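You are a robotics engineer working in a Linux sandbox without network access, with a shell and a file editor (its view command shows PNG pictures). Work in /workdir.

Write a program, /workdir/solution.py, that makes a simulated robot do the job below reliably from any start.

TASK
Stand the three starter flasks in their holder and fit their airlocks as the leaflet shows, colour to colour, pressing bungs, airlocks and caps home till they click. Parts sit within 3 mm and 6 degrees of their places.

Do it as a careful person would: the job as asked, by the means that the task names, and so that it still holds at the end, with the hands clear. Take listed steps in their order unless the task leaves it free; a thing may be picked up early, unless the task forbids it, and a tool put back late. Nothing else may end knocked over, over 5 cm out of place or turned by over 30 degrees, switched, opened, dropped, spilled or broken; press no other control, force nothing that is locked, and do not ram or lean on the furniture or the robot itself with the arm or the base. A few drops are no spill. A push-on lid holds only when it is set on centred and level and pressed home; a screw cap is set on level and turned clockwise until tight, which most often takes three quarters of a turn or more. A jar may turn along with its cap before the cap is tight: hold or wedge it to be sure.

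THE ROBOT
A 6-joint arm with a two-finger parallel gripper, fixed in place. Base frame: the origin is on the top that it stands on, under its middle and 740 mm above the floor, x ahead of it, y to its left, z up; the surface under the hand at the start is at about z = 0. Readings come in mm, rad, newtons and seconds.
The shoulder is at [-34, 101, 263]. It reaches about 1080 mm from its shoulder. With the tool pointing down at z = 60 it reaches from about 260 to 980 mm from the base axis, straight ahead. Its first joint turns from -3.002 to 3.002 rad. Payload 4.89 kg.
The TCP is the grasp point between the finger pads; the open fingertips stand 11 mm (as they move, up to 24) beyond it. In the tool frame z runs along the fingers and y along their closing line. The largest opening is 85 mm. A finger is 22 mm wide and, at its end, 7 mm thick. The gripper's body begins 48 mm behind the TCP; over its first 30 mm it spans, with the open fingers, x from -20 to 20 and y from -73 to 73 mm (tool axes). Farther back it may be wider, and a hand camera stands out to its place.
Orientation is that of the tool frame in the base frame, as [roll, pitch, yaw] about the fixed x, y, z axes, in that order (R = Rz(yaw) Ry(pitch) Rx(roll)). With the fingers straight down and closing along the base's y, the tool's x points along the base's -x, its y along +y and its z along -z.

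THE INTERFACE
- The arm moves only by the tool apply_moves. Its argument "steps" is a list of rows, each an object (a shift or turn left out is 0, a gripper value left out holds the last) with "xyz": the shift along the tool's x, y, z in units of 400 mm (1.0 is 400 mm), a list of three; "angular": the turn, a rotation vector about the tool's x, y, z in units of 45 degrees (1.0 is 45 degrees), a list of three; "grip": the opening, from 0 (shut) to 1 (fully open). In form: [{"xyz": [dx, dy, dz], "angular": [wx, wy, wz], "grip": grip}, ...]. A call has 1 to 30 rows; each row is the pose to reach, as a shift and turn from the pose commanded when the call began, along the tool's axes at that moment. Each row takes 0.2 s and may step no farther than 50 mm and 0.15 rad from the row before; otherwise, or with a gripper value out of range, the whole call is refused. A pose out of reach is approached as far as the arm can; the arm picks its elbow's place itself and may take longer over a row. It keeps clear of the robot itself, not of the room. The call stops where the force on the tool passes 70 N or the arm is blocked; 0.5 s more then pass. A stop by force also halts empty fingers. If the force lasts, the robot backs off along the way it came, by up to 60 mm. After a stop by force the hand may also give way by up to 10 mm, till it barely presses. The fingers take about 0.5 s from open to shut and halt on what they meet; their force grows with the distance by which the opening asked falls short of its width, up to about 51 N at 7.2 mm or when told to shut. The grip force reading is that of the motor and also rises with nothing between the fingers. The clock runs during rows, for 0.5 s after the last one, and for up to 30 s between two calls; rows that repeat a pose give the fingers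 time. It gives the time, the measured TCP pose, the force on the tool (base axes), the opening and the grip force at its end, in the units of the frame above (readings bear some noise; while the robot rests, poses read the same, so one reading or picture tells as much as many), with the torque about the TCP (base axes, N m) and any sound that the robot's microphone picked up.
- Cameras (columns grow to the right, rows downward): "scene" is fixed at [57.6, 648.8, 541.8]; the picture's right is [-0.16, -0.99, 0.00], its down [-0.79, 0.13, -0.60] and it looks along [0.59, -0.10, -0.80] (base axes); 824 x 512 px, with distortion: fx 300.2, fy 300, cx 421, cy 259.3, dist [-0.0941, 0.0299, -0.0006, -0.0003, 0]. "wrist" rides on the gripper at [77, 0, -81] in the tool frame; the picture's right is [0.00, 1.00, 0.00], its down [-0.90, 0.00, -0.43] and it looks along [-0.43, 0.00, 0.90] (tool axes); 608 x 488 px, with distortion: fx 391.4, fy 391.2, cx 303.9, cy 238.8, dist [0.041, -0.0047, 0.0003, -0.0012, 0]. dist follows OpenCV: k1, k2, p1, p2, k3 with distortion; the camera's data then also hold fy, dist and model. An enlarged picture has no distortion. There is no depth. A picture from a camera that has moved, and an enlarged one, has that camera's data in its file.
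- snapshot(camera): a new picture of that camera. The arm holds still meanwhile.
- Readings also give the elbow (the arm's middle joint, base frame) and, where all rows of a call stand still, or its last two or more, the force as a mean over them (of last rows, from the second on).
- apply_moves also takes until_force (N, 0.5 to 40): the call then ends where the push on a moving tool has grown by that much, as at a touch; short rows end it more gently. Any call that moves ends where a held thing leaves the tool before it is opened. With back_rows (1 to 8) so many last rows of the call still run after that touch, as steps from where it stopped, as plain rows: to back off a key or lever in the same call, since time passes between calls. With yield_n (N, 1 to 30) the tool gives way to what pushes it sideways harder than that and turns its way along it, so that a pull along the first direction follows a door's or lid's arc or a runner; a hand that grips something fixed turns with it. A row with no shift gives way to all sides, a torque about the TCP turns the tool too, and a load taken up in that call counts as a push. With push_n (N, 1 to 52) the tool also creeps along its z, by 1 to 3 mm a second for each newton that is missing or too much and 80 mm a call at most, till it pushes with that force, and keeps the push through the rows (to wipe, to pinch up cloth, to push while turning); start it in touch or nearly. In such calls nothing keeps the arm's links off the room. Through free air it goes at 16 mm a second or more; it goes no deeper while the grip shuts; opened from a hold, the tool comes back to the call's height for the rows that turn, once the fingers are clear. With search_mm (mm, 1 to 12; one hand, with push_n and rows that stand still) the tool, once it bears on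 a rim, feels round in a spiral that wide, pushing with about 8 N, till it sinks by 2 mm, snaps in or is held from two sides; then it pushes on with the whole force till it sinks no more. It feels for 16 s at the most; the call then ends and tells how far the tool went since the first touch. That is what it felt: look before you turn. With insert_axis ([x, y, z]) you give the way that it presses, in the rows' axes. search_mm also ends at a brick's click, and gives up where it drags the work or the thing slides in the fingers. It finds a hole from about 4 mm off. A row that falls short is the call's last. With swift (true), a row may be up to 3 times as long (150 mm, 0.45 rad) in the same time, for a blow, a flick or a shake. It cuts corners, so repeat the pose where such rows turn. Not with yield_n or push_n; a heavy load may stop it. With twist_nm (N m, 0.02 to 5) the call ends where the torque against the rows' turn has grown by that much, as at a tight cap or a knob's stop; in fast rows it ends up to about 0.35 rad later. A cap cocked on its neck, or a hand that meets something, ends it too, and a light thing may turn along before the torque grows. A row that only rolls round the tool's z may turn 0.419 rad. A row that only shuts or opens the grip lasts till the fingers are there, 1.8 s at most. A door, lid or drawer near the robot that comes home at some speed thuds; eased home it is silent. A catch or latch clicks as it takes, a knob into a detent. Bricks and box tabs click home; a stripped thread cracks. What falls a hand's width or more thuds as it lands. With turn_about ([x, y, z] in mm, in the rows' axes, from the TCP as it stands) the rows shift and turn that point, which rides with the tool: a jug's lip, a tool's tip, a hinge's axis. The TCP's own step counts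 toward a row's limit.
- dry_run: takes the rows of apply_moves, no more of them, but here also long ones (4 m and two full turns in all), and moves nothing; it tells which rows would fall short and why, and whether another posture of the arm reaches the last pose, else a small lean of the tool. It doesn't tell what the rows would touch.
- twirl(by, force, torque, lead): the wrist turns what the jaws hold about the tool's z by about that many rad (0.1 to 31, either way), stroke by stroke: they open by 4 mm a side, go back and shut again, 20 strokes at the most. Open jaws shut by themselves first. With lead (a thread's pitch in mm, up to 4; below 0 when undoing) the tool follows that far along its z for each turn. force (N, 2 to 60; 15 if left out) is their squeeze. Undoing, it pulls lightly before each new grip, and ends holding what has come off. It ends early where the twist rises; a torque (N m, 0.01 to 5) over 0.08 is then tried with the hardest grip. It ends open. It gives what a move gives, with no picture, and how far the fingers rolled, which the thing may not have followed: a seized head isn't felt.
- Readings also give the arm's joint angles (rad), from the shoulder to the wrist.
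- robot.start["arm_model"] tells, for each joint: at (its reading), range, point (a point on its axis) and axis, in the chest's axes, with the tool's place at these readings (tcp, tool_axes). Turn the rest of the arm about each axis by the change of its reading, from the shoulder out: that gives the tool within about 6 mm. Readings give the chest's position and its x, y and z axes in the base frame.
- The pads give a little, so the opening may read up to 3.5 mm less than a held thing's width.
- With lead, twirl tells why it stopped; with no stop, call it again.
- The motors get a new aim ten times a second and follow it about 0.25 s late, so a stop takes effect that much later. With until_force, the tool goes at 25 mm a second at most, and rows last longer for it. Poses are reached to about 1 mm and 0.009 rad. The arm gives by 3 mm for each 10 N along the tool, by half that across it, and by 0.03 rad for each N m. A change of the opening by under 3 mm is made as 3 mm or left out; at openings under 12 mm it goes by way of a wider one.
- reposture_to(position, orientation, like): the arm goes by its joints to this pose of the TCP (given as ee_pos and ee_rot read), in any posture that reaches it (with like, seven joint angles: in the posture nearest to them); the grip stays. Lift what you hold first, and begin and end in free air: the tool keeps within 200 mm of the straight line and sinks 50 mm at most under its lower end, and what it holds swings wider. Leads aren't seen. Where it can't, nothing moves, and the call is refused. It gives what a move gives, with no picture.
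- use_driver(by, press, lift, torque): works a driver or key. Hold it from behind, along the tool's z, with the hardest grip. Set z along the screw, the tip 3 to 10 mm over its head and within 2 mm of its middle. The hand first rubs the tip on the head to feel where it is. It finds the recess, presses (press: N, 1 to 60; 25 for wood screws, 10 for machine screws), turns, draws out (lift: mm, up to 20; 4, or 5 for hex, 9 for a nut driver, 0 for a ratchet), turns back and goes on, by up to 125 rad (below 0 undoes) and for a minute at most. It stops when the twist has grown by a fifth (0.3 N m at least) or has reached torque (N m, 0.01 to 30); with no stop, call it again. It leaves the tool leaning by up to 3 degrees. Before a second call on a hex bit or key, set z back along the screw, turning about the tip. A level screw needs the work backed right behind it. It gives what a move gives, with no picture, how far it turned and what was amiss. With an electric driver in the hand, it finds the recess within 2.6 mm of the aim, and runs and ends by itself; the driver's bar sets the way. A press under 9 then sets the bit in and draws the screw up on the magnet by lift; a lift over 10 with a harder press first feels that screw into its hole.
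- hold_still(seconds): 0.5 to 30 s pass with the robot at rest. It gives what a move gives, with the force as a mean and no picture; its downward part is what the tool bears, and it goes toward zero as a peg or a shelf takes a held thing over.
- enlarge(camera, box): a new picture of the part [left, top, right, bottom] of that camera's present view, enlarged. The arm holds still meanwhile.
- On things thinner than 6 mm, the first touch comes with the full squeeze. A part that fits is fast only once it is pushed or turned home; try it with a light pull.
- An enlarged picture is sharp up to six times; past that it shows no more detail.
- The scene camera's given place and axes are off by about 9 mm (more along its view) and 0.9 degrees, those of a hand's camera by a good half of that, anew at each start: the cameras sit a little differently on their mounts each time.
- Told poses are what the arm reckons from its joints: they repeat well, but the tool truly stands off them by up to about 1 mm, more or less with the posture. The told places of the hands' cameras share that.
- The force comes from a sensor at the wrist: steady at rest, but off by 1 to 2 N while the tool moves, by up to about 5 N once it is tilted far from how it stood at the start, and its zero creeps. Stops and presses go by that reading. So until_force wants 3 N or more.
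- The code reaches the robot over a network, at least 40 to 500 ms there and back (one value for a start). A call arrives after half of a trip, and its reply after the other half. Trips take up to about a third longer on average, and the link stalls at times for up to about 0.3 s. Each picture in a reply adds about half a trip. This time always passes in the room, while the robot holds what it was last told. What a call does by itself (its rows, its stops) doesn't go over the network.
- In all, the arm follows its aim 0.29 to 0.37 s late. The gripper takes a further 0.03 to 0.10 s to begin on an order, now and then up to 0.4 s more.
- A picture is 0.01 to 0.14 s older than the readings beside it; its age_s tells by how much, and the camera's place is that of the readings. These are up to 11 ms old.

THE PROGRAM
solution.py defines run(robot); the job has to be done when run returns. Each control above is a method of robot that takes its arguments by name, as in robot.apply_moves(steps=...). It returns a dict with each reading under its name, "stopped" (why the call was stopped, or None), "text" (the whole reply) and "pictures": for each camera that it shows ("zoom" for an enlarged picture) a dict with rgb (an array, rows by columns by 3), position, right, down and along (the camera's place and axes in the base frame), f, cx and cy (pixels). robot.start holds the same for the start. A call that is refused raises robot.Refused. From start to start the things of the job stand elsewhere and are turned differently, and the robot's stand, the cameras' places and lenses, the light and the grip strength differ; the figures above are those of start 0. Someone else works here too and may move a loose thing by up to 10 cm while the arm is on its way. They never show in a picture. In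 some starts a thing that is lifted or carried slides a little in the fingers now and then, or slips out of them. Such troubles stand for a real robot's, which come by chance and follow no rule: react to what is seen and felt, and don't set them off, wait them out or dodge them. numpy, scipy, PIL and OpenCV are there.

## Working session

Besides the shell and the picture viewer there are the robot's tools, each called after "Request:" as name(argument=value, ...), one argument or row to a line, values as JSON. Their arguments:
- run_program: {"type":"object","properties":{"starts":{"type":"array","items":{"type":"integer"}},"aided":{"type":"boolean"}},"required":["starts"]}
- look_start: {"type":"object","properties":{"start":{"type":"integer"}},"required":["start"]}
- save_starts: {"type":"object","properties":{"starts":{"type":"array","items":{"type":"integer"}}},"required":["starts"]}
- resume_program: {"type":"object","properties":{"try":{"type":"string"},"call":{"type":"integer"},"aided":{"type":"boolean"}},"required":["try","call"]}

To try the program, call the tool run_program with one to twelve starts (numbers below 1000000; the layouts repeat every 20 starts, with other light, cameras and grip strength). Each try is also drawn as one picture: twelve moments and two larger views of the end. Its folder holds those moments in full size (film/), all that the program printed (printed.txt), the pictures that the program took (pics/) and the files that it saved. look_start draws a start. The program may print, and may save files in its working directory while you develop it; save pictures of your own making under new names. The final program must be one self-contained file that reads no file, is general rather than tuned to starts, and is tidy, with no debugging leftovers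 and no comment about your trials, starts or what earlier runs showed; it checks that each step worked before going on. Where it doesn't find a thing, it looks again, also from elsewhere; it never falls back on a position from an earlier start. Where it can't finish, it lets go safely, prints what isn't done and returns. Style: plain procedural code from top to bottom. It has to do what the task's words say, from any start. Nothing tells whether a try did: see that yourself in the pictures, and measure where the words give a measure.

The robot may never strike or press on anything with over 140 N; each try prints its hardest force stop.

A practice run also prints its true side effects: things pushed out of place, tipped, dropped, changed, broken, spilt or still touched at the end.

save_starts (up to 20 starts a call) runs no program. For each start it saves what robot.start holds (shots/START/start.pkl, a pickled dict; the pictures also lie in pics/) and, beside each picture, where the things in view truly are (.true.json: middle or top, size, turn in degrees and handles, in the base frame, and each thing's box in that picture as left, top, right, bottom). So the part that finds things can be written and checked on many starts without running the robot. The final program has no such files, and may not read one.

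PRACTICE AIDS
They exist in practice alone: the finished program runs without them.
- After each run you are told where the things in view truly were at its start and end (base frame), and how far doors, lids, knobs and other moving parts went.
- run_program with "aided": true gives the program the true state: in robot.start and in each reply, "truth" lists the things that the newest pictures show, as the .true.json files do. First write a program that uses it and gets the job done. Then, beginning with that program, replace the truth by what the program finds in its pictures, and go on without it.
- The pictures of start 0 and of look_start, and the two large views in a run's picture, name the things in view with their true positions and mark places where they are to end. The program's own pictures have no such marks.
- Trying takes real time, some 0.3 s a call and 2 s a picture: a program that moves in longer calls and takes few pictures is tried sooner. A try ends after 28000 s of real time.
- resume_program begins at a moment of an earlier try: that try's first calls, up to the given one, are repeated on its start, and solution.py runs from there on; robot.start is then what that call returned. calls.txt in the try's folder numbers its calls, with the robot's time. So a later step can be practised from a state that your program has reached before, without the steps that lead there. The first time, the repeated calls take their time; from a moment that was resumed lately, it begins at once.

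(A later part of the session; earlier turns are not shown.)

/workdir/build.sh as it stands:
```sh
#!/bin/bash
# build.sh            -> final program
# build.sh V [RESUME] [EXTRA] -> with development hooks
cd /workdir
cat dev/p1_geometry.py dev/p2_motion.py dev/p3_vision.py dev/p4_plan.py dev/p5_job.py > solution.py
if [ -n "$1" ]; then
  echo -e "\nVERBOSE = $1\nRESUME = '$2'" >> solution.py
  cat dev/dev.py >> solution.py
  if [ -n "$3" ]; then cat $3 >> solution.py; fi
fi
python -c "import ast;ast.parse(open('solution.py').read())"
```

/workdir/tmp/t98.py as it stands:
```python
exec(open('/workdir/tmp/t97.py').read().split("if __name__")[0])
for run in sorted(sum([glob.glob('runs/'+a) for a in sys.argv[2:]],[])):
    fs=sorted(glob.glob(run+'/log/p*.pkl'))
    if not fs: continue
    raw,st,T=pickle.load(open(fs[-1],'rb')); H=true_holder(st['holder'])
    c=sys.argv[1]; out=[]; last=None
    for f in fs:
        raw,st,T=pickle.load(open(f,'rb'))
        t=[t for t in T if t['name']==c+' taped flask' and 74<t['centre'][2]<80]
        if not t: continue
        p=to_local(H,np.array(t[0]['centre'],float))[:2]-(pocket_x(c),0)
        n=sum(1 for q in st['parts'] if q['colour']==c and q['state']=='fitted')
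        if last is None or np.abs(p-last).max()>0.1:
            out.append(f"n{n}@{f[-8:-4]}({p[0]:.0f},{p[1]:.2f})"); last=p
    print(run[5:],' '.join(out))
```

Request:
resume_program(
  try="074_start1027",
  call=180,
  aided=true,
)

```text
start 1027: the program ran to its end; ended at 520 s after 118 calls; force stops 0; side effects: none; picture: runs/085_start1027/film.png
truly, at the start (base frame, mm): red taped flask middle [281.0, 426.0, 70.0], turned 117.0 degrees; white airlock bell middle [317.0, 689.0, 21.0], turned -64.0 degrees; yellow taped flask middle [107.0, 292.0, 70.0], turned 91.0 degrees; white airlock bell middle [211.0, 817.0, 21.0], turned -80.0 degrees; blue taped flask middle [-5.0, 458.0, 70.0], turned 36.0 degrees; white airlock bell middle [-199.0, 721.0, 21.0], turned 72.0 degrees; red bung middle [230.0, 573.0, 17.0], turned -34.0 degrees; red banded airlock middle [292.0, 773.0, 17.0], turned 173.0 degrees; red dust cap middle [-3.0, 696.0, 6.0], turned 165.0 degrees; yellow bung middle [25.0, 980.0, 16.0], turned -142.0 degrees; yellow banded airlock middle [-118.0, 904.0, 17.0], turned 152.0 degrees; yellow dust cap middle [109.0, 761.0, 6.0], turned -109.0 degrees; blue bung middle [95.0, 886.0, 16.0], turned 71.0 degrees; blue banded airlock middle [18.0, 599.0, 17.0], turned -93.0 degrees; blue dust cap middle [116.0, 964.0, 6.0], turned -55.0 degrees; airlock leaflet middle [-182.0, 436.0, 133.0], turned 90.0 degrees
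truly, at the end (base frame, mm): red taped flask middle [143.0, 432.0, 76.0], turned 129.0 degrees; white airlock bell middle [142.0, 648.0, 185.0], turned -60.0 degrees; yellow taped flask middle [142.0, 544.0, 78.0], turned 172.0 degrees; white airlock bell middle [137.0, 551.0, 187.0], turned -71.0 degrees; blue taped flask middle [144.0, 648.0, 76.0], turned 30.0 degrees; white airlock bell middle [144.0, 433.0, 185.0], turned 63.0 degrees; red bung middle [143.0, 432.0, 142.0], turned -4.0 degrees; red banded airlock middle [143.0, 432.0, 177.0], turned -36.0 degrees; red dust cap middle [143.0, 432.0, 221.0], turned 143.0 degrees; yellow bung middle [139.0, 548.0, 144.0], turned -78.0 degrees; yellow banded airlock middle [137.0, 550.0, 179.0], turned 8.0 degrees; yellow dust cap middle [135.0, 553.0, 223.0], turned -124.0 degrees; blue bung middle [144.0, 648.0, 142.0], turned 67.0 degrees; blue banded airlock middle [144.0, 648.0, 177.0], turned 163.0 degrees; blue dust cap middle [144.0, 648.0, 221.0], turned 20.0 degrees
== fit bell blue call 180 t 335.5 cpu 1
  hung 6 calls, tilt mrad 0.9 off [-0.6 -0.4 -0.6]
  done NO CLICK [bell est [143.8 648.2 184.9] tilt 0.0 err [ 1.8  0.2 -0.1] true tilt 0 z [164.0, 206.0]]
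== fit bell yellow call 198 t 362.0 cpu 1
  hung 5 calls, tilt mrad 1.3 off [0.4 0.4 0.4]
  done NO CLICK [bell est [136.8 550.6 186.9] tilt 4.6 err [-0.2  0.6 -0.1] true tilt 4 z [165.0, 209.0]]
== fit bell red call 215 t 386.8 cpu 3
  hung 14 calls, tilt mrad 2.2 off [ 0.7  0.5 -0.6]
  done NO CLICK [bell est [143.4 431.9 185. ] tilt 0.1 err [-0.6 -1.1  0. ] true tilt 0 z [164.0, 206.0]]
== fit blue cap blue call 241 t 424.8 cpu 4
  done clicked [blue cap est [144.9 648.1 220.9] tilt 0.0 err [ 0.9  0.1 -0.1] true tilt 0 z [215.0, 227.0]]
== fit yellow cap yellow call 262 t 462.4 cpu 7
  done clicked [yellow cap est [136. 553. 223.] tilt 4.6 err [ 1. -0.  0.] true tilt 4 z [215.0, 231.0]]
== fit red cap red call 279 t 489.3 cpu 9
  done clicked [red cap est [143.8 432.4 221.1] tilt 0.1 err [0.8 0.4 0.1] true tilt 0 z [215.0, 227.0]]
END red tilt 0 [6.0, 146.0] centre in holder [ 0.4  0.6 76. ] est [ 0.1 -0.2 76.2]
END yellow tilt 4 [4.0, 153.0] centre in holder [ 4.4  1.5 78. ] est [ 4.1  0.7 78.5]
END blue tilt 0 [6.0, 146.0] centre in holder [ 0.4 -0.5 76. ] est [ 0.2 -0.8 75.9]
cpu 12
```

```bash
cd /workdir; cp -r dev tmp/dev_backup_7; ./build.sh 0; (python tmp/t26.py $(cat tmp/lay.txt) > tmp/reg.txt 2>&1 &) ; echo started
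```

```text
started
```

Request:
run_program(
  starts=[1036,1037,1038,1039,1040,1041,1043,1044,1045,1046,1047,1048],
  aided=true,
)

```text
start 1036: the program ran to its end; ended at 582 s after 335 calls; force stops 0; side effects: none; picture: runs/086_start1036/film.png
truly, at the start (base frame, mm): red taped flask middle [373.0, 252.0, 70.0], turned -106.0 degrees; white airlock bell middle [109.0, 917.0, 21.0], turned 95.0 degrees; yellow taped flask middle [49.0, 553.0, 70.0], turned 83.0 degrees; white airlock bell middle [16.0, 691.0, 21.0], turned -10.0 degrees; blue taped flask middle [52.0, 396.0, 70.0], turned -71.0 degrees; white airlock bell middle [262.0, 860.0, 21.0], turned -73.0 degrees; red bung middle [71.0, 651.0, 16.0], turned 25.0 degrees; red banded airlock middle [114.0, 837.0, 17.0], turned -87.0 degrees; red dust cap middle [310.0, 620.0, 6.0], turned 147.0 degrees; yellow bung middle [132.0, 778.0, 16.0], turned -10.0 degrees; yellow banded airlock middle [70.0, 717.0, 17.0], turned 92.0 degrees; yellow dust cap middle [297.0, 743.0, 6.0], turned -147.0 degrees; blue bung middle [410.0, 943.0, 16.0], turned -180.0 degrees; blue banded airlock middle [237.0, 807.0, 17.0], turned 125.0 degrees; blue dust cap middle [103.0, 873.0, 6.0], turned -86.0 degrees; airlock leaflet middle [-144.0, 507.0, 133.0], turned 92.0 degrees
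truly, at the end (base frame, mm): red taped flask middle [192.0, 432.0, 76.0], turned -72.0 degrees; white airlock bell middle [187.0, 551.0, 187.0], turned 86.0 degrees; yellow taped flask middle [192.0, 544.0, 79.0], turned 60.0 degrees; white airlock bell middle [193.0, 432.0, 185.0], turned -35.0 degrees; blue taped flask middle [193.0, 648.0, 76.0], turned -126.0 degrees; white airlock bell middle [193.0, 648.0, 185.0], turned -77.0 degrees; red bung middle [192.0, 432.0, 142.0], turned 0.0 degrees; red banded airlock middle [192.0, 432.0, 177.0], turned 61.0 degrees; red dust cap middle [192.0, 432.0, 221.0], turned 178.0 degrees; yellow bung middle [189.0, 548.0, 144.0], turned -15.0 degrees; yellow banded airlock middle [187.0, 550.0, 179.0], turned 100.0 degrees; yellow dust cap middle [185.0, 553.0, 223.0], turned -162.0 degrees; blue bung middle [193.0, 648.0, 142.0], turned 66.0 degrees; blue banded airlock middle [193.0, 648.0, 177.0], turned 170.0 degrees; blue dust cap middle [193.0, 648.0, 221.0], turned -145.0 degrees
blue flask: the fingers did not take it
END red tilt 0 [6.0, 146.0] centre in holder [-0.1  1.3 76. ] est [-0.5  0.3 75.8]
END yellow tilt 5 [4.0, 153.0] centre in holder [ 3.9  1.4 79. ] est [ 3.4  0.7 78.6]
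END blue tilt 0 [6.0, 146.0] centre in holder [-0.1  0.5 76. ] est [ 0.   0.1 75.6]
cpu 82
All three flasks stand in the holder with their airlocks fitted.

start 1037: the program ran to its end; ended at 545 s after 306 calls; force stops 0; side effects: none; picture: runs/086_start1037/film.png
truly, at the start (base frame, mm): red taped flask middle [-6.0, 394.0, 70.0], turned 9.0 degrees; white airlock bell middle [337.0, 773.0, 21.0], turned -2.0 degrees; yellow taped flask middle [129.0, 314.0, 70.0], turned 72.0 degrees; white airlock bell middle [174.0, 932.0, 21.0], turned -174.0 degrees; blue taped flask middle [-34.0, 225.0, 70.0], turned 94.0 degrees; white airlock bell middle [229.0, 754.0, 21.0], turned 131.0 degrees; red bung middle [169.0, 875.0, 16.0], turned 176.0 degrees; red banded airlock middle [58.0, 655.0, 17.0], turned 155.0 degrees; red dust cap middle [-22.0, 587.0, 6.0], turned -170.0 degrees; yellow bung middle [121.0, 803.0, 16.0], turned -29.0 degrees; yellow banded airlock middle [-41.0, 717.0, 17.0], turned 71.0 degrees; yellow dust cap middle [385.0, 655.0, 6.0], turned 56.0 degrees; blue bung middle [232.0, 452.0, 16.0], turned -45.0 degrees; blue banded airlock middle [-11.0, 496.0, 17.0], turned -22.0 degrees; blue dust cap middle [-200.0, 897.0, 6.0], turned 19.0 degrees
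truly, at the end (base frame, mm): red taped flask middle [143.0, 432.0, 76.0], turned -9.0 degrees; yellow taped flask middle [142.0, 544.0, 78.0], turned 149.0 degrees; white airlock bell middle [144.0, 648.0, 185.0], turned -95.0 degrees; blue taped flask middle [143.0, 648.0, 76.0], turned 12.0 degrees; white airlock bell middle [137.0, 553.0, 187.0], turned 130.0 degrees; red bung middle [143.0, 432.0, 142.0], turned 169.0 degrees; red banded airlock middle [143.0, 432.0, 177.0], turned 43.0 degrees; red dust cap middle [143.0, 432.0, 221.0], turned 160.0 degrees; yellow bung middle [139.0, 549.0, 144.0], turned -34.0 degrees; yellow banded airlock middle [138.0, 551.0, 179.0], turned 8.0 degrees; yellow dust cap middle [137.0, 554.0, 223.0], turned 79.0 degrees; blue bung middle [143.0, 648.0, 142.0], turned -60.0 degrees; blue banded airlock middle [143.0, 648.0, 177.0], turned -5.0 degrees; blue dust cap middle [143.0, 648.0, 221.0], turned 79.0 degrees
END red tilt 0 [6.0, 146.0] centre in holder [-0.   0.3 76. ] est [-0.6  0.8 76. ]
END yellow tilt 4 [4.0, 153.0] centre in holder [ 4.   1.5 78. ] est [ 3.2  0.8 78.4]
END blue tilt 0 [6.0, 146.0] centre in holder [-0.   0.6 76. ] est [-0.3  0.3 75.5]
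cpu 83
All three flasks stand in the holder with their airlocks fitted.

start 1038: the program ran to its end; ended at 657 s after 316 calls; force stops 0; side effects: none; picture: runs/086_start1038/film.png
truly, at the start (base frame, mm): red taped flask middle [298.0, 501.0, 70.0], turned -26.0 degrees; white airlock bell middle [148.0, 751.0, 21.0], turned -94.0 degrees; yellow taped flask middle [-9.0, 361.0, 70.0], turned 6.0 degrees; white airlock bell middle [184.0, 855.0, 21.0], turned -180.0 degrees; blue taped flask middle [134.0, 172.0, 70.0], turned 64.0 degrees; white airlock bell middle [-24.0, 537.0, 21.0], turned -44.0 degrees; red bung middle [46.0, 877.0, 16.0], turned -12.0 degrees; red banded airlock middle [-164.0, 730.0, 17.0], turned 119.0 degrees; red dust cap middle [273.0, 667.0, 6.0], turned 1.0 degrees; yellow bung middle [200.0, 797.0, 16.0], turned -7.0 degrees; yellow banded airlock middle [-35.0, 832.0, 55.0], turned 95.0 degrees; yellow dust cap middle [-11.0, 606.0, 6.0], turned -39.0 degrees; blue bung middle [19.0, 474.0, 16.0], turned 95.0 degrees; blue banded airlock middle [363.0, 725.0, 17.0], turned 17.0 degrees; blue dust cap middle [276.0, 823.0, 6.0], turned -136.0 degrees; airlock leaflet middle [-186.0, 449.0, 133.0], turned 88.0 degrees
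truly, at the end (base frame, mm): red taped flask middle [145.0, 381.0, 76.0], turned 116.0 degrees; white airlock bell middle [138.0, 503.0, 187.0], turned -93.0 degrees; yellow taped flask middle [142.0, 494.0, 79.0], turned -10.0 degrees; white airlock bell middle [144.0, 598.0, 185.0], turned 162.0 degrees; blue taped flask middle [143.0, 598.0, 76.0], turned 122.0 degrees; white airlock bell middle [144.0, 380.0, 185.0], turned -97.0 degrees; red bung middle [145.0, 381.0, 142.0], turned -27.0 degrees; red banded airlock middle [145.0, 381.0, 177.0], turned 160.0 degrees; red dust cap middle [145.0, 381.0, 221.0], turned -90.0 degrees; yellow bung middle [140.0, 499.0, 144.0], turned -14.0 degrees; yellow banded airlock middle [139.0, 502.0, 179.0], turned 80.0 degrees; yellow dust cap middle [137.0, 505.0, 223.0], turned -47.0 degrees; blue bung middle [143.0, 598.0, 142.0], turned 84.0 degrees; blue banded airlock middle [143.0, 598.0, 177.0], turned 29.0 degrees; blue dust cap middle [143.0, 598.0, 221.0], turned -129.0 degrees
red flask: it slipped from the fingers
END red tilt 0 [6.0, 146.0] centre in holder [-0.5 -1.9 76. ] est [-2.1 -0.4 75.2]
END yellow tilt 5 [4.0, 153.0] centre in holder [ 4.5  1.2 79. ] est [ 3.8  0.3 78.8]
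END blue tilt 0 [6.0, 146.0] centre in holder [ 0.5  0.3 76. ] est [-0.4  0.7 75.5]
cpu 68
All three flasks stand in the holder with their airlocks fitted.

start 1039: the program ran to its end; ended at 608 s after 360 calls; force stops 0; side effects: none; picture: runs/086_start1039/film.png
truly, at the start (base frame, mm): red taped flask middle [184.0, 307.0, 70.0], turned -8.0 degrees; white airlock bell middle [147.0, 768.0, 21.0], turned -46.0 degrees; yellow taped flask middle [361.0, 371.0, 70.0], turned -40.0 degrees; white airlock bell middle [16.0, 680.0, 21.0], turned -5.0 degrees; blue taped flask middle [56.0, 205.0, 70.0], turned 127.0 degrees; white airlock bell middle [243.0, 776.0, 21.0], turned 59.0 degrees; red bung middle [434.0, 830.0, 16.0], turned 86.0 degrees; red banded airlock middle [263.0, 933.0, 17.0], turned -27.0 degrees; red dust cap middle [381.0, 551.0, 6.0], turned 50.0 degrees; yellow bung middle [328.0, 829.0, 16.0], turned -52.0 degrees; yellow banded airlock middle [107.0, 470.0, 23.0], turned 167.0 degrees; yellow dust cap middle [411.0, 710.0, 6.0], turned 67.0 degrees; blue bung middle [122.0, 925.0, 16.0], turned 131.0 degrees; blue banded airlock middle [204.0, 668.0, 25.0], turned 5.0 degrees; blue dust cap middle [-154.0, 739.0, 6.0], turned -42.0 degrees; airlock leaflet middle [-129.0, 464.0, 133.0], turned 90.0 degrees
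truly, at the end (base frame, mm): red taped flask middle [193.0, 432.0, 76.0], turned 11.0 degrees; white airlock bell middle [186.0, 552.0, 187.0], turned -68.0 degrees; yellow taped flask middle [192.0, 544.0, 78.0], turned -9.0 degrees; white airlock bell middle [193.0, 432.0, 185.0], turned -33.0 degrees; blue taped flask middle [193.0, 648.0, 76.0], turned 32.0 degrees; white airlock bell middle [195.0, 647.0, 185.0], turned 64.0 degrees; red bung middle [193.0, 432.0, 142.0], turned 88.0 degrees; red banded airlock middle [193.0, 432.0, 177.0], turned -40.0 degrees; red dust cap middle [193.0, 432.0, 221.0], turned 56.0 degrees; yellow bung middle [189.0, 548.0, 144.0], turned -45.0 degrees; yellow banded airlock middle [188.0, 550.0, 179.0], turned -28.0 degrees; yellow dust cap middle [186.0, 553.0, 223.0], turned 74.0 degrees; blue bung middle [193.0, 648.0, 142.0], turned 66.0 degrees; blue banded airlock middle [193.0, 648.0, 177.0], turned -74.0 degrees; blue dust cap middle [193.0, 648.0, 221.0], turned -33.0 degrees
blue airlock: the arm was stopped on its way (stopped in row 8: the held thing left the tool; the commanded pose is now the measured one)
yellow bung: the fingers did not take it
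END red tilt 0 [6.0, 146.0] centre in holder [ 0.3  0.5 76. ] est [-0.2  0.2 75. ]
END yellow tilt 4 [4.0, 153.0] centre in holder [ 4.3  1.6 78. ] est [ 3.7  1.5 78.6]
END blue tilt 0 [6.0, 146.0] centre in holder [ 0.3  0.7 76. ] est [ 0.4  0.6 75.5]
cpu 99
All three flasks stand in the holder with their airlocks fitted.

start 1040: the program ran to its end; ended at 526 s after 315 calls; force stops 0; side effects: none; picture: runs/086_start1040/film.png
truly, at the start (base frame, mm): red taped flask middle [356.0, 443.0, 70.0], turned -66.0 degrees; white airlock bell middle [353.0, 734.0, 21.0], turned -94.0 degrees; yellow taped flask middle [47.0, 234.0, 70.0], turned -85.0 degrees; white airlock bell middle [189.0, 725.0, 21.0], turned 113.0 degrees; blue taped flask middle [353.0, 239.0, 70.0], turned -109.0 degrees; white airlock bell middle [251.0, 834.0, 21.0], turned 175.0 degrees; red bung middle [306.0, 884.0, 16.0], turned -151.0 degrees; red banded airlock middle [28.0, 585.0, 17.0], turned -156.0 degrees; red dust cap middle [115.0, 710.0, 6.0], turned 88.0 degrees; yellow bung middle [125.0, 875.0, 16.0], turned -176.0 degrees; yellow banded airlock middle [66.0, 433.0, 17.0], turned -171.0 degrees; yellow dust cap middle [180.0, 780.0, 6.0], turned -75.0 degrees; blue bung middle [89.0, 615.0, 16.0], turned -131.0 degrees; blue banded airlock middle [196.0, 611.0, 25.0], turned -57.0 degrees; blue dust cap middle [191.0, 851.0, 6.0], turned 75.0 degrees
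truly, at the end (base frame, mm): red taped flask middle [193.0, 381.0, 76.0], turned -62.0 degrees; white airlock bell middle [186.0, 501.0, 187.0], turned -82.0 degrees; yellow taped flask middle [190.0, 494.0, 78.0], turned -31.0 degrees; white airlock bell middle [193.0, 381.0, 185.0], turned 113.0 degrees; blue taped flask middle [191.0, 598.0, 76.0], turned -56.0 degrees; white airlock bell middle [192.0, 599.0, 185.0], turned 177.0 degrees; red bung middle [193.0, 381.0, 142.0], turned -55.0 degrees; red banded airlock middle [193.0, 381.0, 177.0], turned 29.0 degrees; red dust cap middle [193.0, 381.0, 221.0], turned 111.0 degrees; yellow bung middle [187.0, 498.0, 144.0], turned 168.0 degrees; yellow banded airlock middle [186.0, 500.0, 179.0], turned -27.0 degrees; yellow dust cap middle [184.0, 503.0, 223.0], turned -97.0 degrees; blue bung middle [191.0, 598.0, 142.0], turned -142.0 degrees; blue banded airlock middle [191.0, 598.0, 177.0], turned -56.0 degrees; blue dust cap middle [191.0, 598.0, 221.0], turned 68.0 degrees
END red tilt 0 [6.0, 146.0] centre in holder [-1.2 -1.1 76. ] est [-0.5 -1.5 76. ]
END yellow tilt 4 [4.0, 153.0] centre in holder [ 3.8  1.9 78. ] est [ 4.3  1.1 78.4]
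END blue tilt 0 [6.0, 146.0] centre in holder [-0.2  0.9 76. ] est [-0.1  0.4 75.9]
cpu 83
All three flasks stand in the holder with their airlocks fitted.

start 1041: the program ran to its end; ended at 569 s after 327 calls; force stops 0; side effects: none; picture: runs/086_start1041/film.png
truly, at the start (base frame, mm): red taped flask middle [1093.0, -148.0, 70.0], turned -129.0 degrees; white airlock bell middle [798.0, -151.0, 21.0], turned -102.0 degrees; yellow taped flask middle [945.0, -374.0, 70.0], turned -95.0 degrees; white airlock bell middle [573.0, -144.0, 21.0], turned -166.0 degrees; blue taped flask middle [771.0, -21.0, 70.0], turned 78.0 degrees; white airlock bell middle [709.0, -391.0, 21.0], turned 94.0 degrees; red bung middle [398.0, -164.0, 16.0], turned -30.0 degrees; red banded airlock middle [497.0, -213.0, 17.0], turned 162.0 degrees; red dust cap middle [397.0, -265.0, 6.0], turned 17.0 degrees; yellow bung middle [648.0, -366.0, 16.0], turned -7.0 degrees; yellow banded airlock middle [805.0, -349.0, 22.0], turned -48.0 degrees; yellow dust cap middle [654.0, -120.0, 6.0], turned 107.0 degrees; blue bung middle [547.0, -526.0, 16.0], turned -122.0 degrees; blue banded airlock middle [521.0, -318.0, 17.0], turned 95.0 degrees; blue dust cap middle [407.0, -347.0, 6.0], turned 23.0 degrees; grain hopper middle [215.0, -322.0, 50.0], turned -90.0 degrees
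truly, at the end (base frame, mm): red taped flask middle [869.0, -256.0, 76.0], turned -81.0 degrees; white airlock bell middle [656.0, -260.0, 186.0], turned -115.0 degrees; yellow taped flask middle [757.0, -259.0, 78.0], turned 37.0 degrees; white airlock bell middle [748.0, -268.0, 187.0], turned -165.0 degrees; blue taped flask middle [653.0, -258.0, 77.0], turned 43.0 degrees; white airlock bell middle [869.0, -255.0, 185.0], turned 113.0 degrees; red bung middle [869.0, -256.0, 142.0], turned -8.0 degrees; red banded airlock middle [869.0, -256.0, 177.0], turned 105.0 degrees; red dust cap middle [869.0, -256.0, 221.0], turned 47.0 degrees; yellow bung middle [753.0, -263.0, 144.0], turned 2.0 degrees; yellow banded airlock middle [751.0, -265.0, 179.0], turned 90.0 degrees; yellow dust cap middle [749.0, -268.0, 223.0], turned 100.0 degrees; blue bung middle [654.0, -259.0, 143.0], turned -100.0 degrees; blue banded airlock middle [655.0, -260.0, 178.0], turned 136.0 degrees; blue dust cap middle [656.0, -261.0, 222.0], turned 45.0 degrees
END red tilt 0 [6.0, 146.0] centre in holder [-0.3 -0.9 76. ] est [-1.7 -1.  75.2]
END yellow tilt 5 [5.0, 152.0] centre in holder [ 3.7  2.1 78. ] est [ 3.1  2.  78. ]
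END blue tilt 2 [6.0, 148.0] centre in holder [-0.3  1.2 77. ] est [-1.1  1.5 76.1]
cpu 83
All three flasks stand in the holder with their airlocks fitted.

start 1043: the program ran to its end; ended at 563 s after 345 calls; force stops 0; side effects: none; picture: runs/086_start1043/film.png
truly, at the start (base frame, mm): red taped flask middle [322.0, 475.0, 70.0], turned -90.0 degrees; white airlock bell middle [324.0, 753.0, 21.0], turned 43.0 degrees; yellow taped flask middle [42.0, 406.0, 70.0], turned 128.0 degrees; white airlock bell middle [95.0, 698.0, 21.0], turned 109.0 degrees; blue taped flask middle [75.0, 220.0, 70.0], turned -52.0 degrees; white airlock bell middle [342.0, 707.0, 21.0], turned -31.0 degrees; red bung middle [134.0, 807.0, 16.0], turned -111.0 degrees; red banded airlock middle [-160.0, 856.0, 17.0], turned 125.0 degrees; red dust cap middle [84.0, 532.0, 6.0], turned 19.0 degrees; yellow bung middle [237.0, 810.0, 16.0], turned 20.0 degrees; yellow banded airlock middle [-12.0, 569.0, 17.0], turned 172.0 degrees; yellow dust cap middle [368.0, 625.0, 6.0], turned 26.0 degrees; blue bung middle [149.0, 720.0, 16.0], turned -104.0 degrees; blue banded airlock middle [193.0, 609.0, 25.0], turned -94.0 degrees; blue dust cap middle [110.0, 879.0, 6.0], turned 166.0 degrees
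truly, at the end (base frame, mm): red taped flask middle [195.0, 381.0, 76.0], turned -81.0 degrees; white airlock bell middle [193.0, 599.0, 185.0], turned 37.0 degrees; yellow taped flask middle [192.0, 494.0, 78.0], turned 126.0 degrees; white airlock bell middle [193.0, 381.0, 185.0], turned 119.0 degrees; blue taped flask middle [193.0, 598.0, 76.0], turned -147.0 degrees; white airlock bell middle [187.0, 502.0, 187.0], turned -29.0 degrees; red bung middle [195.0, 381.0, 142.0], turned -134.0 degrees; red banded airlock middle [195.0, 381.0, 177.0], turned 38.0 degrees; red dust cap middle [195.0, 381.0, 221.0], turned -12.0 degrees; yellow bung middle [189.0, 498.0, 144.0], turned 10.0 degrees; yellow banded airlock middle [188.0, 500.0, 179.0], turned -38.0 degrees; yellow dust cap middle [186.0, 503.0, 223.0], turned 33.0 degrees; blue bung middle [193.0, 598.0, 142.0], turned -109.0 degrees; blue banded airlock middle [193.0, 598.0, 177.0], turned 7.0 degrees; blue dust cap middle [193.0, 598.0, 221.0], turned 149.0 degrees; airlock leaflet middle [-141.0, 490.0, 133.0], turned 90.0 degrees
END red tilt 0 [6.0, 146.0] centre in holder [-0.6 -5.  76. ] est [-0.7 -0.1 75.4]
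END yellow tilt 4 [5.0, 152.0] centre in holder [ 4.4 -1.7 78. ] est [ 2.7  2.4 78.4]
END blue tilt 0 [6.0, 146.0] centre in holder [ 0.4 -2.5 76. ] est [-1.6  1.  75.3]
cpu 84
All three flasks stand in the holder with their airlocks fitted.

start 1044: the program ran to its end; ended at 559 s after 336 calls; force stops 0; side effects: none; picture: runs/086_start1044/film.png
truly, at the start (base frame, mm): red taped flask middle [1006.0, -309.0, 70.0], turned -111.0 degrees; white airlock bell middle [372.0, -313.0, 21.0], turned -36.0 degrees; yellow taped flask middle [838.0, -378.0, 70.0], turned -21.0 degrees; white airlock bell middle [405.0, -500.0, 21.0], turned 10.0 degrees; blue taped flask middle [1009.0, -155.0, 70.0], turned -78.0 degrees; white airlock bell middle [573.0, -280.0, 21.0], turned -109.0 degrees; red bung middle [526.0, -82.0, 16.0], turned 104.0 degrees; red banded airlock middle [471.0, -206.0, 17.0], turned 95.0 degrees; red dust cap middle [479.0, -286.0, 6.0], turned 59.0 degrees; yellow bung middle [733.0, -380.0, 16.0], turned -132.0 degrees; yellow banded airlock middle [659.0, -248.0, 25.0], turned -127.0 degrees; yellow dust cap middle [635.0, -88.0, 6.0], turned 29.0 degrees; blue bung middle [724.0, -70.0, 16.0], turned -85.0 degrees; blue banded airlock middle [448.0, -367.0, 17.0], turned -107.0 degrees; blue dust cap middle [391.0, -573.0, 6.0], turned 86.0 degrees; airlock stand middle [455.0, -422.0, 18.0], turned -180.0 degrees
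truly, at the end (base frame, mm): red taped flask middle [868.0, -257.0, 76.0], turned -49.0 degrees; white airlock bell middle [650.0, -257.0, 185.0], turned -6.0 degrees; yellow taped flask middle [756.0, -259.0, 79.0], turned -29.0 degrees; white airlock bell middle [868.0, -257.0, 185.0], turned 52.0 degrees; blue taped flask middle [652.0, -257.0, 76.0], turned 166.0 degrees; white airlock bell middle [750.0, -264.0, 187.0], turned -134.0 degrees; red bung middle [868.0, -257.0, 142.0], turned 112.0 degrees; red banded airlock middle [868.0, -257.0, 177.0], turned 115.0 degrees; red dust cap middle [868.0, -257.0, 221.0], turned 73.0 degrees; yellow bung middle [752.0, -262.0, 144.0], turned -121.0 degrees; yellow banded airlock middle [750.0, -264.0, 179.0], turned 135.0 degrees; yellow dust cap middle [747.0, -266.0, 223.0], turned 23.0 degrees; blue bung middle [652.0, -257.0, 142.0], turned -100.0 degrees; blue banded airlock middle [652.0, -257.0, 177.0], turned 177.0 degrees; blue dust cap middle [652.0, -257.0, 221.0], turned 116.0 degrees
blue airlock: the fingers met something
END red tilt 0 [6.0, 146.0] centre in holder [-0.4 -1.5 76. ] est [ 0.3 -0.6 77. ]
END yellow tilt 5 [4.0, 153.0] centre in holder [ 3.6  0.6 79. ] est [ 4.2  0.9 79.2]
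END blue tilt 0 [6.0, 146.0] centre in holder [-0.4 -1.2 76. ] est [ 0.5 -0.2 76.6]
cpu 89
All three flasks stand in the holder with their airlocks fitted.

start 1045: the program ran to its end; ended at 512 s after 309 calls; force stops 0; side effects: none; picture: runs/086_start1045/film.png
truly, at the start (base frame, mm): red taped flask middle [297.0, 402.0, 70.0], turned -56.0 degrees; white airlock bell middle [-8.0, 566.0, 21.0], turned -46.0 degrees; yellow taped flask middle [118.0, 262.0, 70.0], turned -157.0 degrees; white airlock bell middle [65.0, 748.0, 21.0], turned 70.0 degrees; blue taped flask middle [-8.0, 421.0, 70.0], turned 117.0 degrees; white airlock bell middle [302.0, 834.0, 21.0], turned -63.0 degrees; red bung middle [29.0, 681.0, 16.0], turned -51.0 degrees; red banded airlock middle [-194.0, 830.0, 17.0], turned 83.0 degrees; red dust cap middle [82.0, 860.0, 6.0], turned 173.0 degrees; yellow bung middle [186.0, 769.0, 16.0], turned 157.0 degrees; yellow banded airlock middle [-87.0, 781.0, 17.0], turned -169.0 degrees; yellow dust cap middle [-49.0, 683.0, 6.0], turned 126.0 degrees; blue bung middle [223.0, 917.0, 16.0], turned 133.0 degrees; blue banded airlock middle [123.0, 881.0, 17.0], turned -139.0 degrees; blue dust cap middle [276.0, 711.0, 6.0], turned 80.0 degrees; airlock leaflet middle [-195.0, 521.0, 133.0], turned 90.0 degrees
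truly, at the end (base frame, mm): red taped flask middle [143.0, 432.0, 76.0], turned -37.0 degrees; white airlock bell middle [142.0, 432.0, 185.0], turned -54.0 degrees; yellow taped flask middle [142.0, 544.0, 78.0], turned 104.0 degrees; white airlock bell middle [138.0, 552.0, 187.0], turned 34.0 degrees; blue taped flask middle [144.0, 648.0, 76.0], turned 100.0 degrees; white airlock bell middle [144.0, 649.0, 185.0], turned -61.0 degrees; red bung middle [143.0, 432.0, 142.0], turned -73.0 degrees; red banded airlock middle [143.0, 432.0, 177.0], turned 35.0 degrees; red dust cap middle [143.0, 432.0, 221.0], turned -179.0 degrees; yellow bung middle [139.0, 548.0, 144.0], turned 157.0 degrees; yellow banded airlock middle [138.0, 551.0, 179.0], turned -12.0 degrees; yellow dust cap middle [136.0, 554.0, 223.0], turned 111.0 degrees; blue bung middle [144.0, 648.0, 142.0], turned 67.0 degrees; blue banded airlock middle [144.0, 648.0, 177.0], turned 3.0 degrees; blue dust cap middle [144.0, 648.0, 221.0], turned 87.0 degrees
END red tilt 0 [6.0, 146.0] centre in holder [ 0.1  0.8 76. ] est [-0.3  0.8 75.9]
END yellow tilt 4 [5.0, 152.0] centre in holder [ 4.1  2.  78. ] est [ 3.1  1.1 78.5]
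END blue tilt 0 [6.0, 146.0] centre in holder [ 0.1  0.2 76. ] est [-0.6  0.3 75.5]
cpu 69
All three flasks stand in the holder with their airlocks fitted.

start 1046: the program ran to its end; ended at 509 s after 313 calls; force stops 0; side effects: none; picture: runs/086_start1046/film.png
truly, at the start (base frame, mm): red taped flask middle [333.0, 206.0, 70.0], turned 11.0 degrees; white airlock bell middle [-22.0, 423.0, 21.0], turned -48.0 degrees; yellow taped flask middle [24.0, 334.0, 70.0], turned 62.0 degrees; white airlock bell middle [192.0, 873.0, 21.0], turned 149.0 degrees; blue taped flask middle [287.0, 358.0, 70.0], turned -100.0 degrees; white airlock bell middle [35.0, 720.0, 21.0], turned 130.0 degrees; red bung middle [204.0, 798.0, 16.0], turned -149.0 degrees; red banded airlock middle [125.0, 655.0, 26.0], turned -53.0 degrees; red dust cap middle [293.0, 503.0, 6.0], turned -152.0 degrees; yellow bung middle [327.0, 653.0, 16.0], turned 158.0 degrees; yellow banded airlock middle [30.0, 650.0, 17.0], turned 78.0 degrees; yellow dust cap middle [7.0, 558.0, 6.0], turned 113.0 degrees; blue bung middle [90.0, 796.0, 16.0], turned 156.0 degrees; blue banded airlock middle [-49.0, 657.0, 17.0], turned -154.0 degrees; blue dust cap middle [-98.0, 870.0, 6.0], turned 167.0 degrees; airlock leaflet middle [-193.0, 525.0, 133.0], turned 90.0 degrees
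truly, at the end (base frame, mm): red taped flask middle [142.0, 432.0, 76.0], turned 60.0 degrees; white airlock bell middle [142.0, 433.0, 185.0], turned -73.0 degrees; yellow taped flask middle [141.0, 544.0, 79.0], turned 104.0 degrees; white airlock bell middle [143.0, 648.0, 185.0], turned 140.0 degrees; blue taped flask middle [142.0, 648.0, 76.0], turned -80.0 degrees; white airlock bell middle [138.0, 551.0, 187.0], turned 88.0 degrees; red bung middle [142.0, 432.0, 142.0], turned -156.0 degrees; red banded airlock middle [142.0, 432.0, 177.0], turned -3.0 degrees; red dust cap middle [142.0, 432.0, 221.0], turned -136.0 degrees; yellow bung middle [139.0, 548.0, 144.0], turned 172.0 degrees; yellow banded airlock middle [137.0, 550.0, 179.0], turned -126.0 degrees; yellow dust cap middle [135.0, 553.0, 223.0], turned 120.0 degrees; blue bung middle [142.0, 648.0, 142.0], turned 148.0 degrees; blue banded airlock middle [142.0, 648.0, 177.0], turned -18.0 degrees; blue dust cap middle [142.0, 648.0, 221.0], turned 144.0 degrees
END red tilt 0 [6.0, 146.0] centre in holder [ 0.1  0.8 76. ] est [-1.2  0.4 76. ]
END yellow tilt 4 [5.0, 153.0] centre in holder [ 4.1  1.7 79. ] est [ 2.8  0.9 78.1]
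END blue tilt 0 [6.0, 146.0] centre in holder [ 0.1  0.6 76. ] est [-0.7  0.2 75.8]
cpu 99
All three flasks stand in the holder with their airlocks fitted.

start 1047: the program ran to its end; ended at 577 s after 316 calls; force stops 0; side effects: none; picture: runs/086_start1047/film.png
truly, at the start (base frame, mm): red taped flask middle [281.0, 426.0, 70.0], turned 117.0 degrees; white airlock bell middle [317.0, 689.0, 21.0], turned -64.0 degrees; yellow taped flask middle [107.0, 292.0, 70.0], turned 91.0 degrees; white airlock bell middle [211.0, 817.0, 21.0], turned -80.0 degrees; blue taped flask middle [-5.0, 458.0, 70.0], turned 36.0 degrees; white airlock bell middle [-199.0, 721.0, 21.0], turned 72.0 degrees; red bung middle [230.0, 573.0, 17.0], turned -34.0 degrees; red banded airlock middle [292.0, 773.0, 17.0], turned 173.0 degrees; red dust cap middle [-3.0, 696.0, 6.0], turned 165.0 degrees; yellow bung middle [25.0, 980.0, 16.0], turned -142.0 degrees; yellow banded airlock middle [-118.0, 904.0, 17.0], turned 152.0 degrees; yellow dust cap middle [109.0, 761.0, 6.0], turned -109.0 degrees; blue bung middle [95.0, 886.0, 16.0], turned 71.0 degrees; blue banded airlock middle [18.0, 599.0, 17.0], turned -93.0 degrees; blue dust cap middle [116.0, 964.0, 6.0], turned -55.0 degrees; airlock leaflet middle [-182.0, 436.0, 133.0], turned 90.0 degrees
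truly, at the end (base frame, mm): red taped flask middle [143.0, 432.0, 76.0], turned 129.0 degrees; white airlock bell middle [141.0, 648.0, 185.0], turned -53.0 degrees; yellow taped flask middle [141.0, 543.0, 78.0], turned 14.0 degrees; white airlock bell middle [141.0, 432.0, 185.0], turned -79.0 degrees; blue taped flask middle [142.0, 648.0, 76.0], turned 33.0 degrees; white airlock bell middle [135.0, 549.0, 187.0], turned 28.0 degrees; red bung middle [143.0, 432.0, 142.0], turned -4.0 degrees; red banded airlock middle [143.0, 432.0, 177.0], turned -35.0 degrees; red dust cap middle [143.0, 432.0, 221.0], turned 142.0 degrees; yellow bung middle [137.0, 547.0, 144.0], turned -78.0 degrees; yellow banded airlock middle [135.0, 549.0, 179.0], turned 16.0 degrees; yellow dust cap middle [133.0, 551.0, 223.0], turned -124.0 degrees; blue bung middle [142.0, 648.0, 142.0], turned 67.0 degrees; blue banded airlock middle [142.0, 648.0, 177.0], turned 163.0 degrees; blue dust cap middle [142.0, 648.0, 221.0], turned 20.0 degrees
END red tilt 0 [6.0, 146.0] centre in holder [ 0.6 -0.6 76. ] est [-0.   0.3 75.9]
END yellow tilt 4 [4.0, 153.0] centre in holder [ 3.6  1.5 78. ] est [ 3.2  1.9 78.3]
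END blue tilt 0 [6.0, 146.0] centre in holder [ 0.6  0.6 76. ] est [ 0.1  0.6 75.7]
cpu 77
All three flasks stand in the holder with their airlocks fitted.

start 1048: the program ran to its end; ended at 523 s after 295 calls; force stops 0; side effects: none; picture: runs/086_start1048/film.png
truly, at the start (base frame, mm): red taped flask middle [379.0, 250.0, 70.0], turned 128.0 degrees; white airlock bell middle [458.0, 624.0, 21.0], turned -138.0 degrees; yellow taped flask middle [366.0, 503.0, 70.0], turned -70.0 degrees; white airlock bell middle [253.0, 796.0, 21.0], turned -71.0 degrees; blue taped flask middle [161.0, 291.0, 70.0], turned 110.0 degrees; white airlock bell middle [155.0, 526.0, 21.0], turned -86.0 degrees; red bung middle [139.0, 661.0, 16.0], turned 129.0 degrees; red banded airlock middle [-10.0, 883.0, 17.0], turned 166.0 degrees; red dust cap middle [61.0, 650.0, 6.0], turned 88.0 degrees; yellow bung middle [468.0, 899.0, 16.0], turned 46.0 degrees; yellow banded airlock middle [160.0, 779.0, 17.0], turned 161.0 degrees; yellow dust cap middle [412.0, 823.0, 6.0], turned -69.0 degrees; blue bung middle [82.0, 494.0, 16.0], turned -35.0 degrees; blue banded airlock middle [421.0, 728.0, 17.0], turned -93.0 degrees; blue dust cap middle [375.0, 642.0, 6.0], turned 82.0 degrees; airlock leaflet middle [-81.0, 572.0, 133.0], turned 89.0 degrees
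truly, at the end (base frame, mm): red taped flask middle [241.0, 432.0, 76.0], turned 155.0 degrees; white airlock bell middle [236.0, 550.0, 187.0], turned -118.0 degrees; yellow taped flask middle [240.0, 544.0, 78.0], turned -54.0 degrees; white airlock bell middle [242.0, 650.0, 185.0], turned -85.0 degrees; blue taped flask middle [242.0, 648.0, 76.0], turned 32.0 degrees; white airlock bell middle [242.0, 433.0, 185.0], turned -145.0 degrees; red bung middle [241.0, 432.0, 142.0], turned 107.0 degrees; red banded airlock middle [241.0, 432.0, 177.0], turned 42.0 degrees; red dust cap middle [241.0, 432.0, 221.0], turned 57.0 degrees; yellow bung middle [237.0, 547.0, 144.0], turned 115.0 degrees; yellow banded airlock middle [235.0, 550.0, 179.0], turned -15.0 degrees; yellow dust cap middle [233.0, 552.0, 223.0], turned -61.0 degrees; blue bung middle [242.0, 648.0, 142.0], turned -42.0 degrees; blue banded airlock middle [242.0, 648.0, 177.0], turned 5.0 degrees; blue dust cap middle [242.0, 648.0, 221.0], turned 90.0 degrees
END red tilt 0 [6.0, 146.0] centre in holder [-0.6  1.5 76. ] est [-0.1  0.7 75.9]
END yellow tilt 4 [5.0, 152.0] centre in holder [ 3.4  2.6 78. ] est [ 3.4  1.8 78.8]
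END blue tilt 0 [6.0, 146.0] centre in holder [-0.6  0.7 76. ] est [ 0.3  0.2 76.2]
cpu 71
All three flasks stand in the holder with their airlocks fitted.
```

```bash
cd /workdir; grep -v '^051_start4[0-9] \|^061_start[67][^2]' tmp/reg.txt | cut -c1-230; python tmp/t98.py red '086_*'; python tmp/t99.py '086_*' | head -12; grep -h hung runs/086*/full.txt | awk '{printf "%s/%s ", $2,$6}'; echo; grep -h survey runs/086*/full.txt | cut -c1-120
```

```text
086_start1036 n1@0086(0,-0.25) n2@0144(0,0.75)
086_start1037 n1@0076(0,-0.25)
086_start1038 n1@0088(0,-1.25) n2@0140(0,-2.25) n3@0191(-1,-2.25)
086_start1039 n1@0115(0,-0.25)
086_start1040 n1@0090(0,1.75) n2@0145(1,1.75) n3@0194(1,-0.25) n5@0313(-1,-0.25)
086_start1041 n1@0038(0,-1.25) n2@0101(-1,-1.25)
086_start1043 n1@0093(1,-0.25) n5@0343(-1,-2.25)
086_start1044 n1@0052(0,-0.25) n2@0108(1,-0.25) n5@0302(0,-0.25)
086_start1045 n1@0077(0,-0.25) n2@0134(1,-0.25) n3@0196(0,-0.25)
086_start1046 n1@0091(0,-0.25) n2@0148(-1,-0.25) n3@0199(0,0.75)
086_start1047 n1@0079(0,-0.25) n2@0135(0,0.75) n3@0192(0,-0.25)
086_start1048 n1@0077(0,1.75)
red plumb 9 after drop [-0.47 -0.2 ] [0.78 0.82] end [-0.27  0.06] [0.79 0.53] change [0.55 0.37]
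red lean 3 after drop [-0.83  0.65] [0.17 0.34] end [-0.42  1.27] [0.52 0.54] change [0.58 0.87]
yellow plumb 6 after drop [ 0.23 -0.2 ] [1.09 1.36] end [-0.01 -0.45] [0.85 1.6 ] change [0.41 0.84]
yellow lean 6 after drop [ 0.34 -0.12] [1.03 0.9 ] end [ 0.15 -0.08] [1.01 0.55] change [0.47 0.48]
blue plumb 10 after drop [-0.93  0.07] [0.41 0.91] end [-0.81  0.04] [0.49 1.04] change [0.5  0.49]
blue lean 2 after drop [-0.36  0.24] [0.34 0.25] end [-0.12  0.05] [0.8  0.44] change [1.15 0.19]
086_start1041 yellow [ 4.69  1.8  -2.34  5.    1.41 -3.27  5.    0.   -0.  ]
086_start1039 blue [ 0.2  -1.1   0.87  0.   -1.23  1.86  0.    0.    0.  ]
086_start1044 blue [ 0.21 -1.24 -1.84  0.   -0.25 -1.97  0.   -0.    0.  ]
086_start1039 yellow [8.32 2.05 0.79 4.   2.05 0.79 4.   0.21 0.  ]
086_start1043 red [12.   -0.95  0.18  0.    0.28  2.03  0.    0.2   0.  ]
086_start1038 red [ 0.74 -0.26 -2.02  0.   -1.12 -0.89  0.   -0.01 -0.01]
16/1.9 11/2.5 12/1.3 15/0.4 9/0.8 5/0.4 11/1.7 12/1.6 3/5.0 13/2.0 5/6.7 8/1.0 15/1.9 11/1.9 6/0.7 19/2.0 9/1.5 15/1.4 5/0.9 6/2.4 8/2.6 11/0.9 3/1.6 8/0.6 12/1.8 3/0.7 5/2.0 3/1.0 9/1.9 12/0.1 11/1.6 9/2.8 14/2.0 7/1.5 6/1.9 8/1.1 
survey [193.4 540.1  -0. ] [-0.5  4.4  2.2] [ 0.3 -0.   0.2] ['leaflet', 'stand'] lost []
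survey [143.4 540.   -0. ] [-3.1 -0.4 -3.1] [-0.2 -0.2  0.1] ['leaflet', 'stand'] lost []
survey [143.2 489.5   0. ] [-3.5 -2.   3. ] [ 0.5  0.4 -0.2] ['leaflet', 'stand'] lost []
survey [193.6 539.7  -0. ] [-0.6 -0.7 -1.7] [0.2 0.7 0.1] ['leaflet', 'stand'] lost []
survey [191.9 490.2   0. ] [ 0.5 -2.7  5.7] [-0.3  0.1  0.3] ['leaflet', 'stand'] lost []
survey [ 760.7 -256.9   -0. ] [-5.9 -2.  -4.2] [-0.6 -0.2  0.6] ['leaflet', 'stand'] lost []
survey [190.2 489.6  -0. ] [-6.7 -2.9  3.4] [ 0.2 -0.3  0. ] ['leaflet', 'stand'] lost []
survey [ 759.6 -258.4    0. ] [-4.7  3.4  0.1] [-0.6  0.2  0.1] ['leaflet', 'stand'] lost []
survey [144.  539.9  -0. ] [ 2.6  0.5 -9.5] [ 0.1 -0.3 -0.1] ['leaflet', 'stand'] lost []
survey [142.7 540.   -0. ] [-0.8 -1.8  0.4] [-0.5 -0.1  0.3] ['leaflet', 'stand'] lost []
survey [142.5 539.4  -0. ] [-0.6  0.2 -9.1] [-0.6  0.1 -0. ] ['leaflet', 'stand'] lost []
survey [242.6 540.6   0. ] [ 0.7 -1.2 -0.3] [ 0.1  0.3 -0.2] ['leaflet', 'stand'] lost []
```

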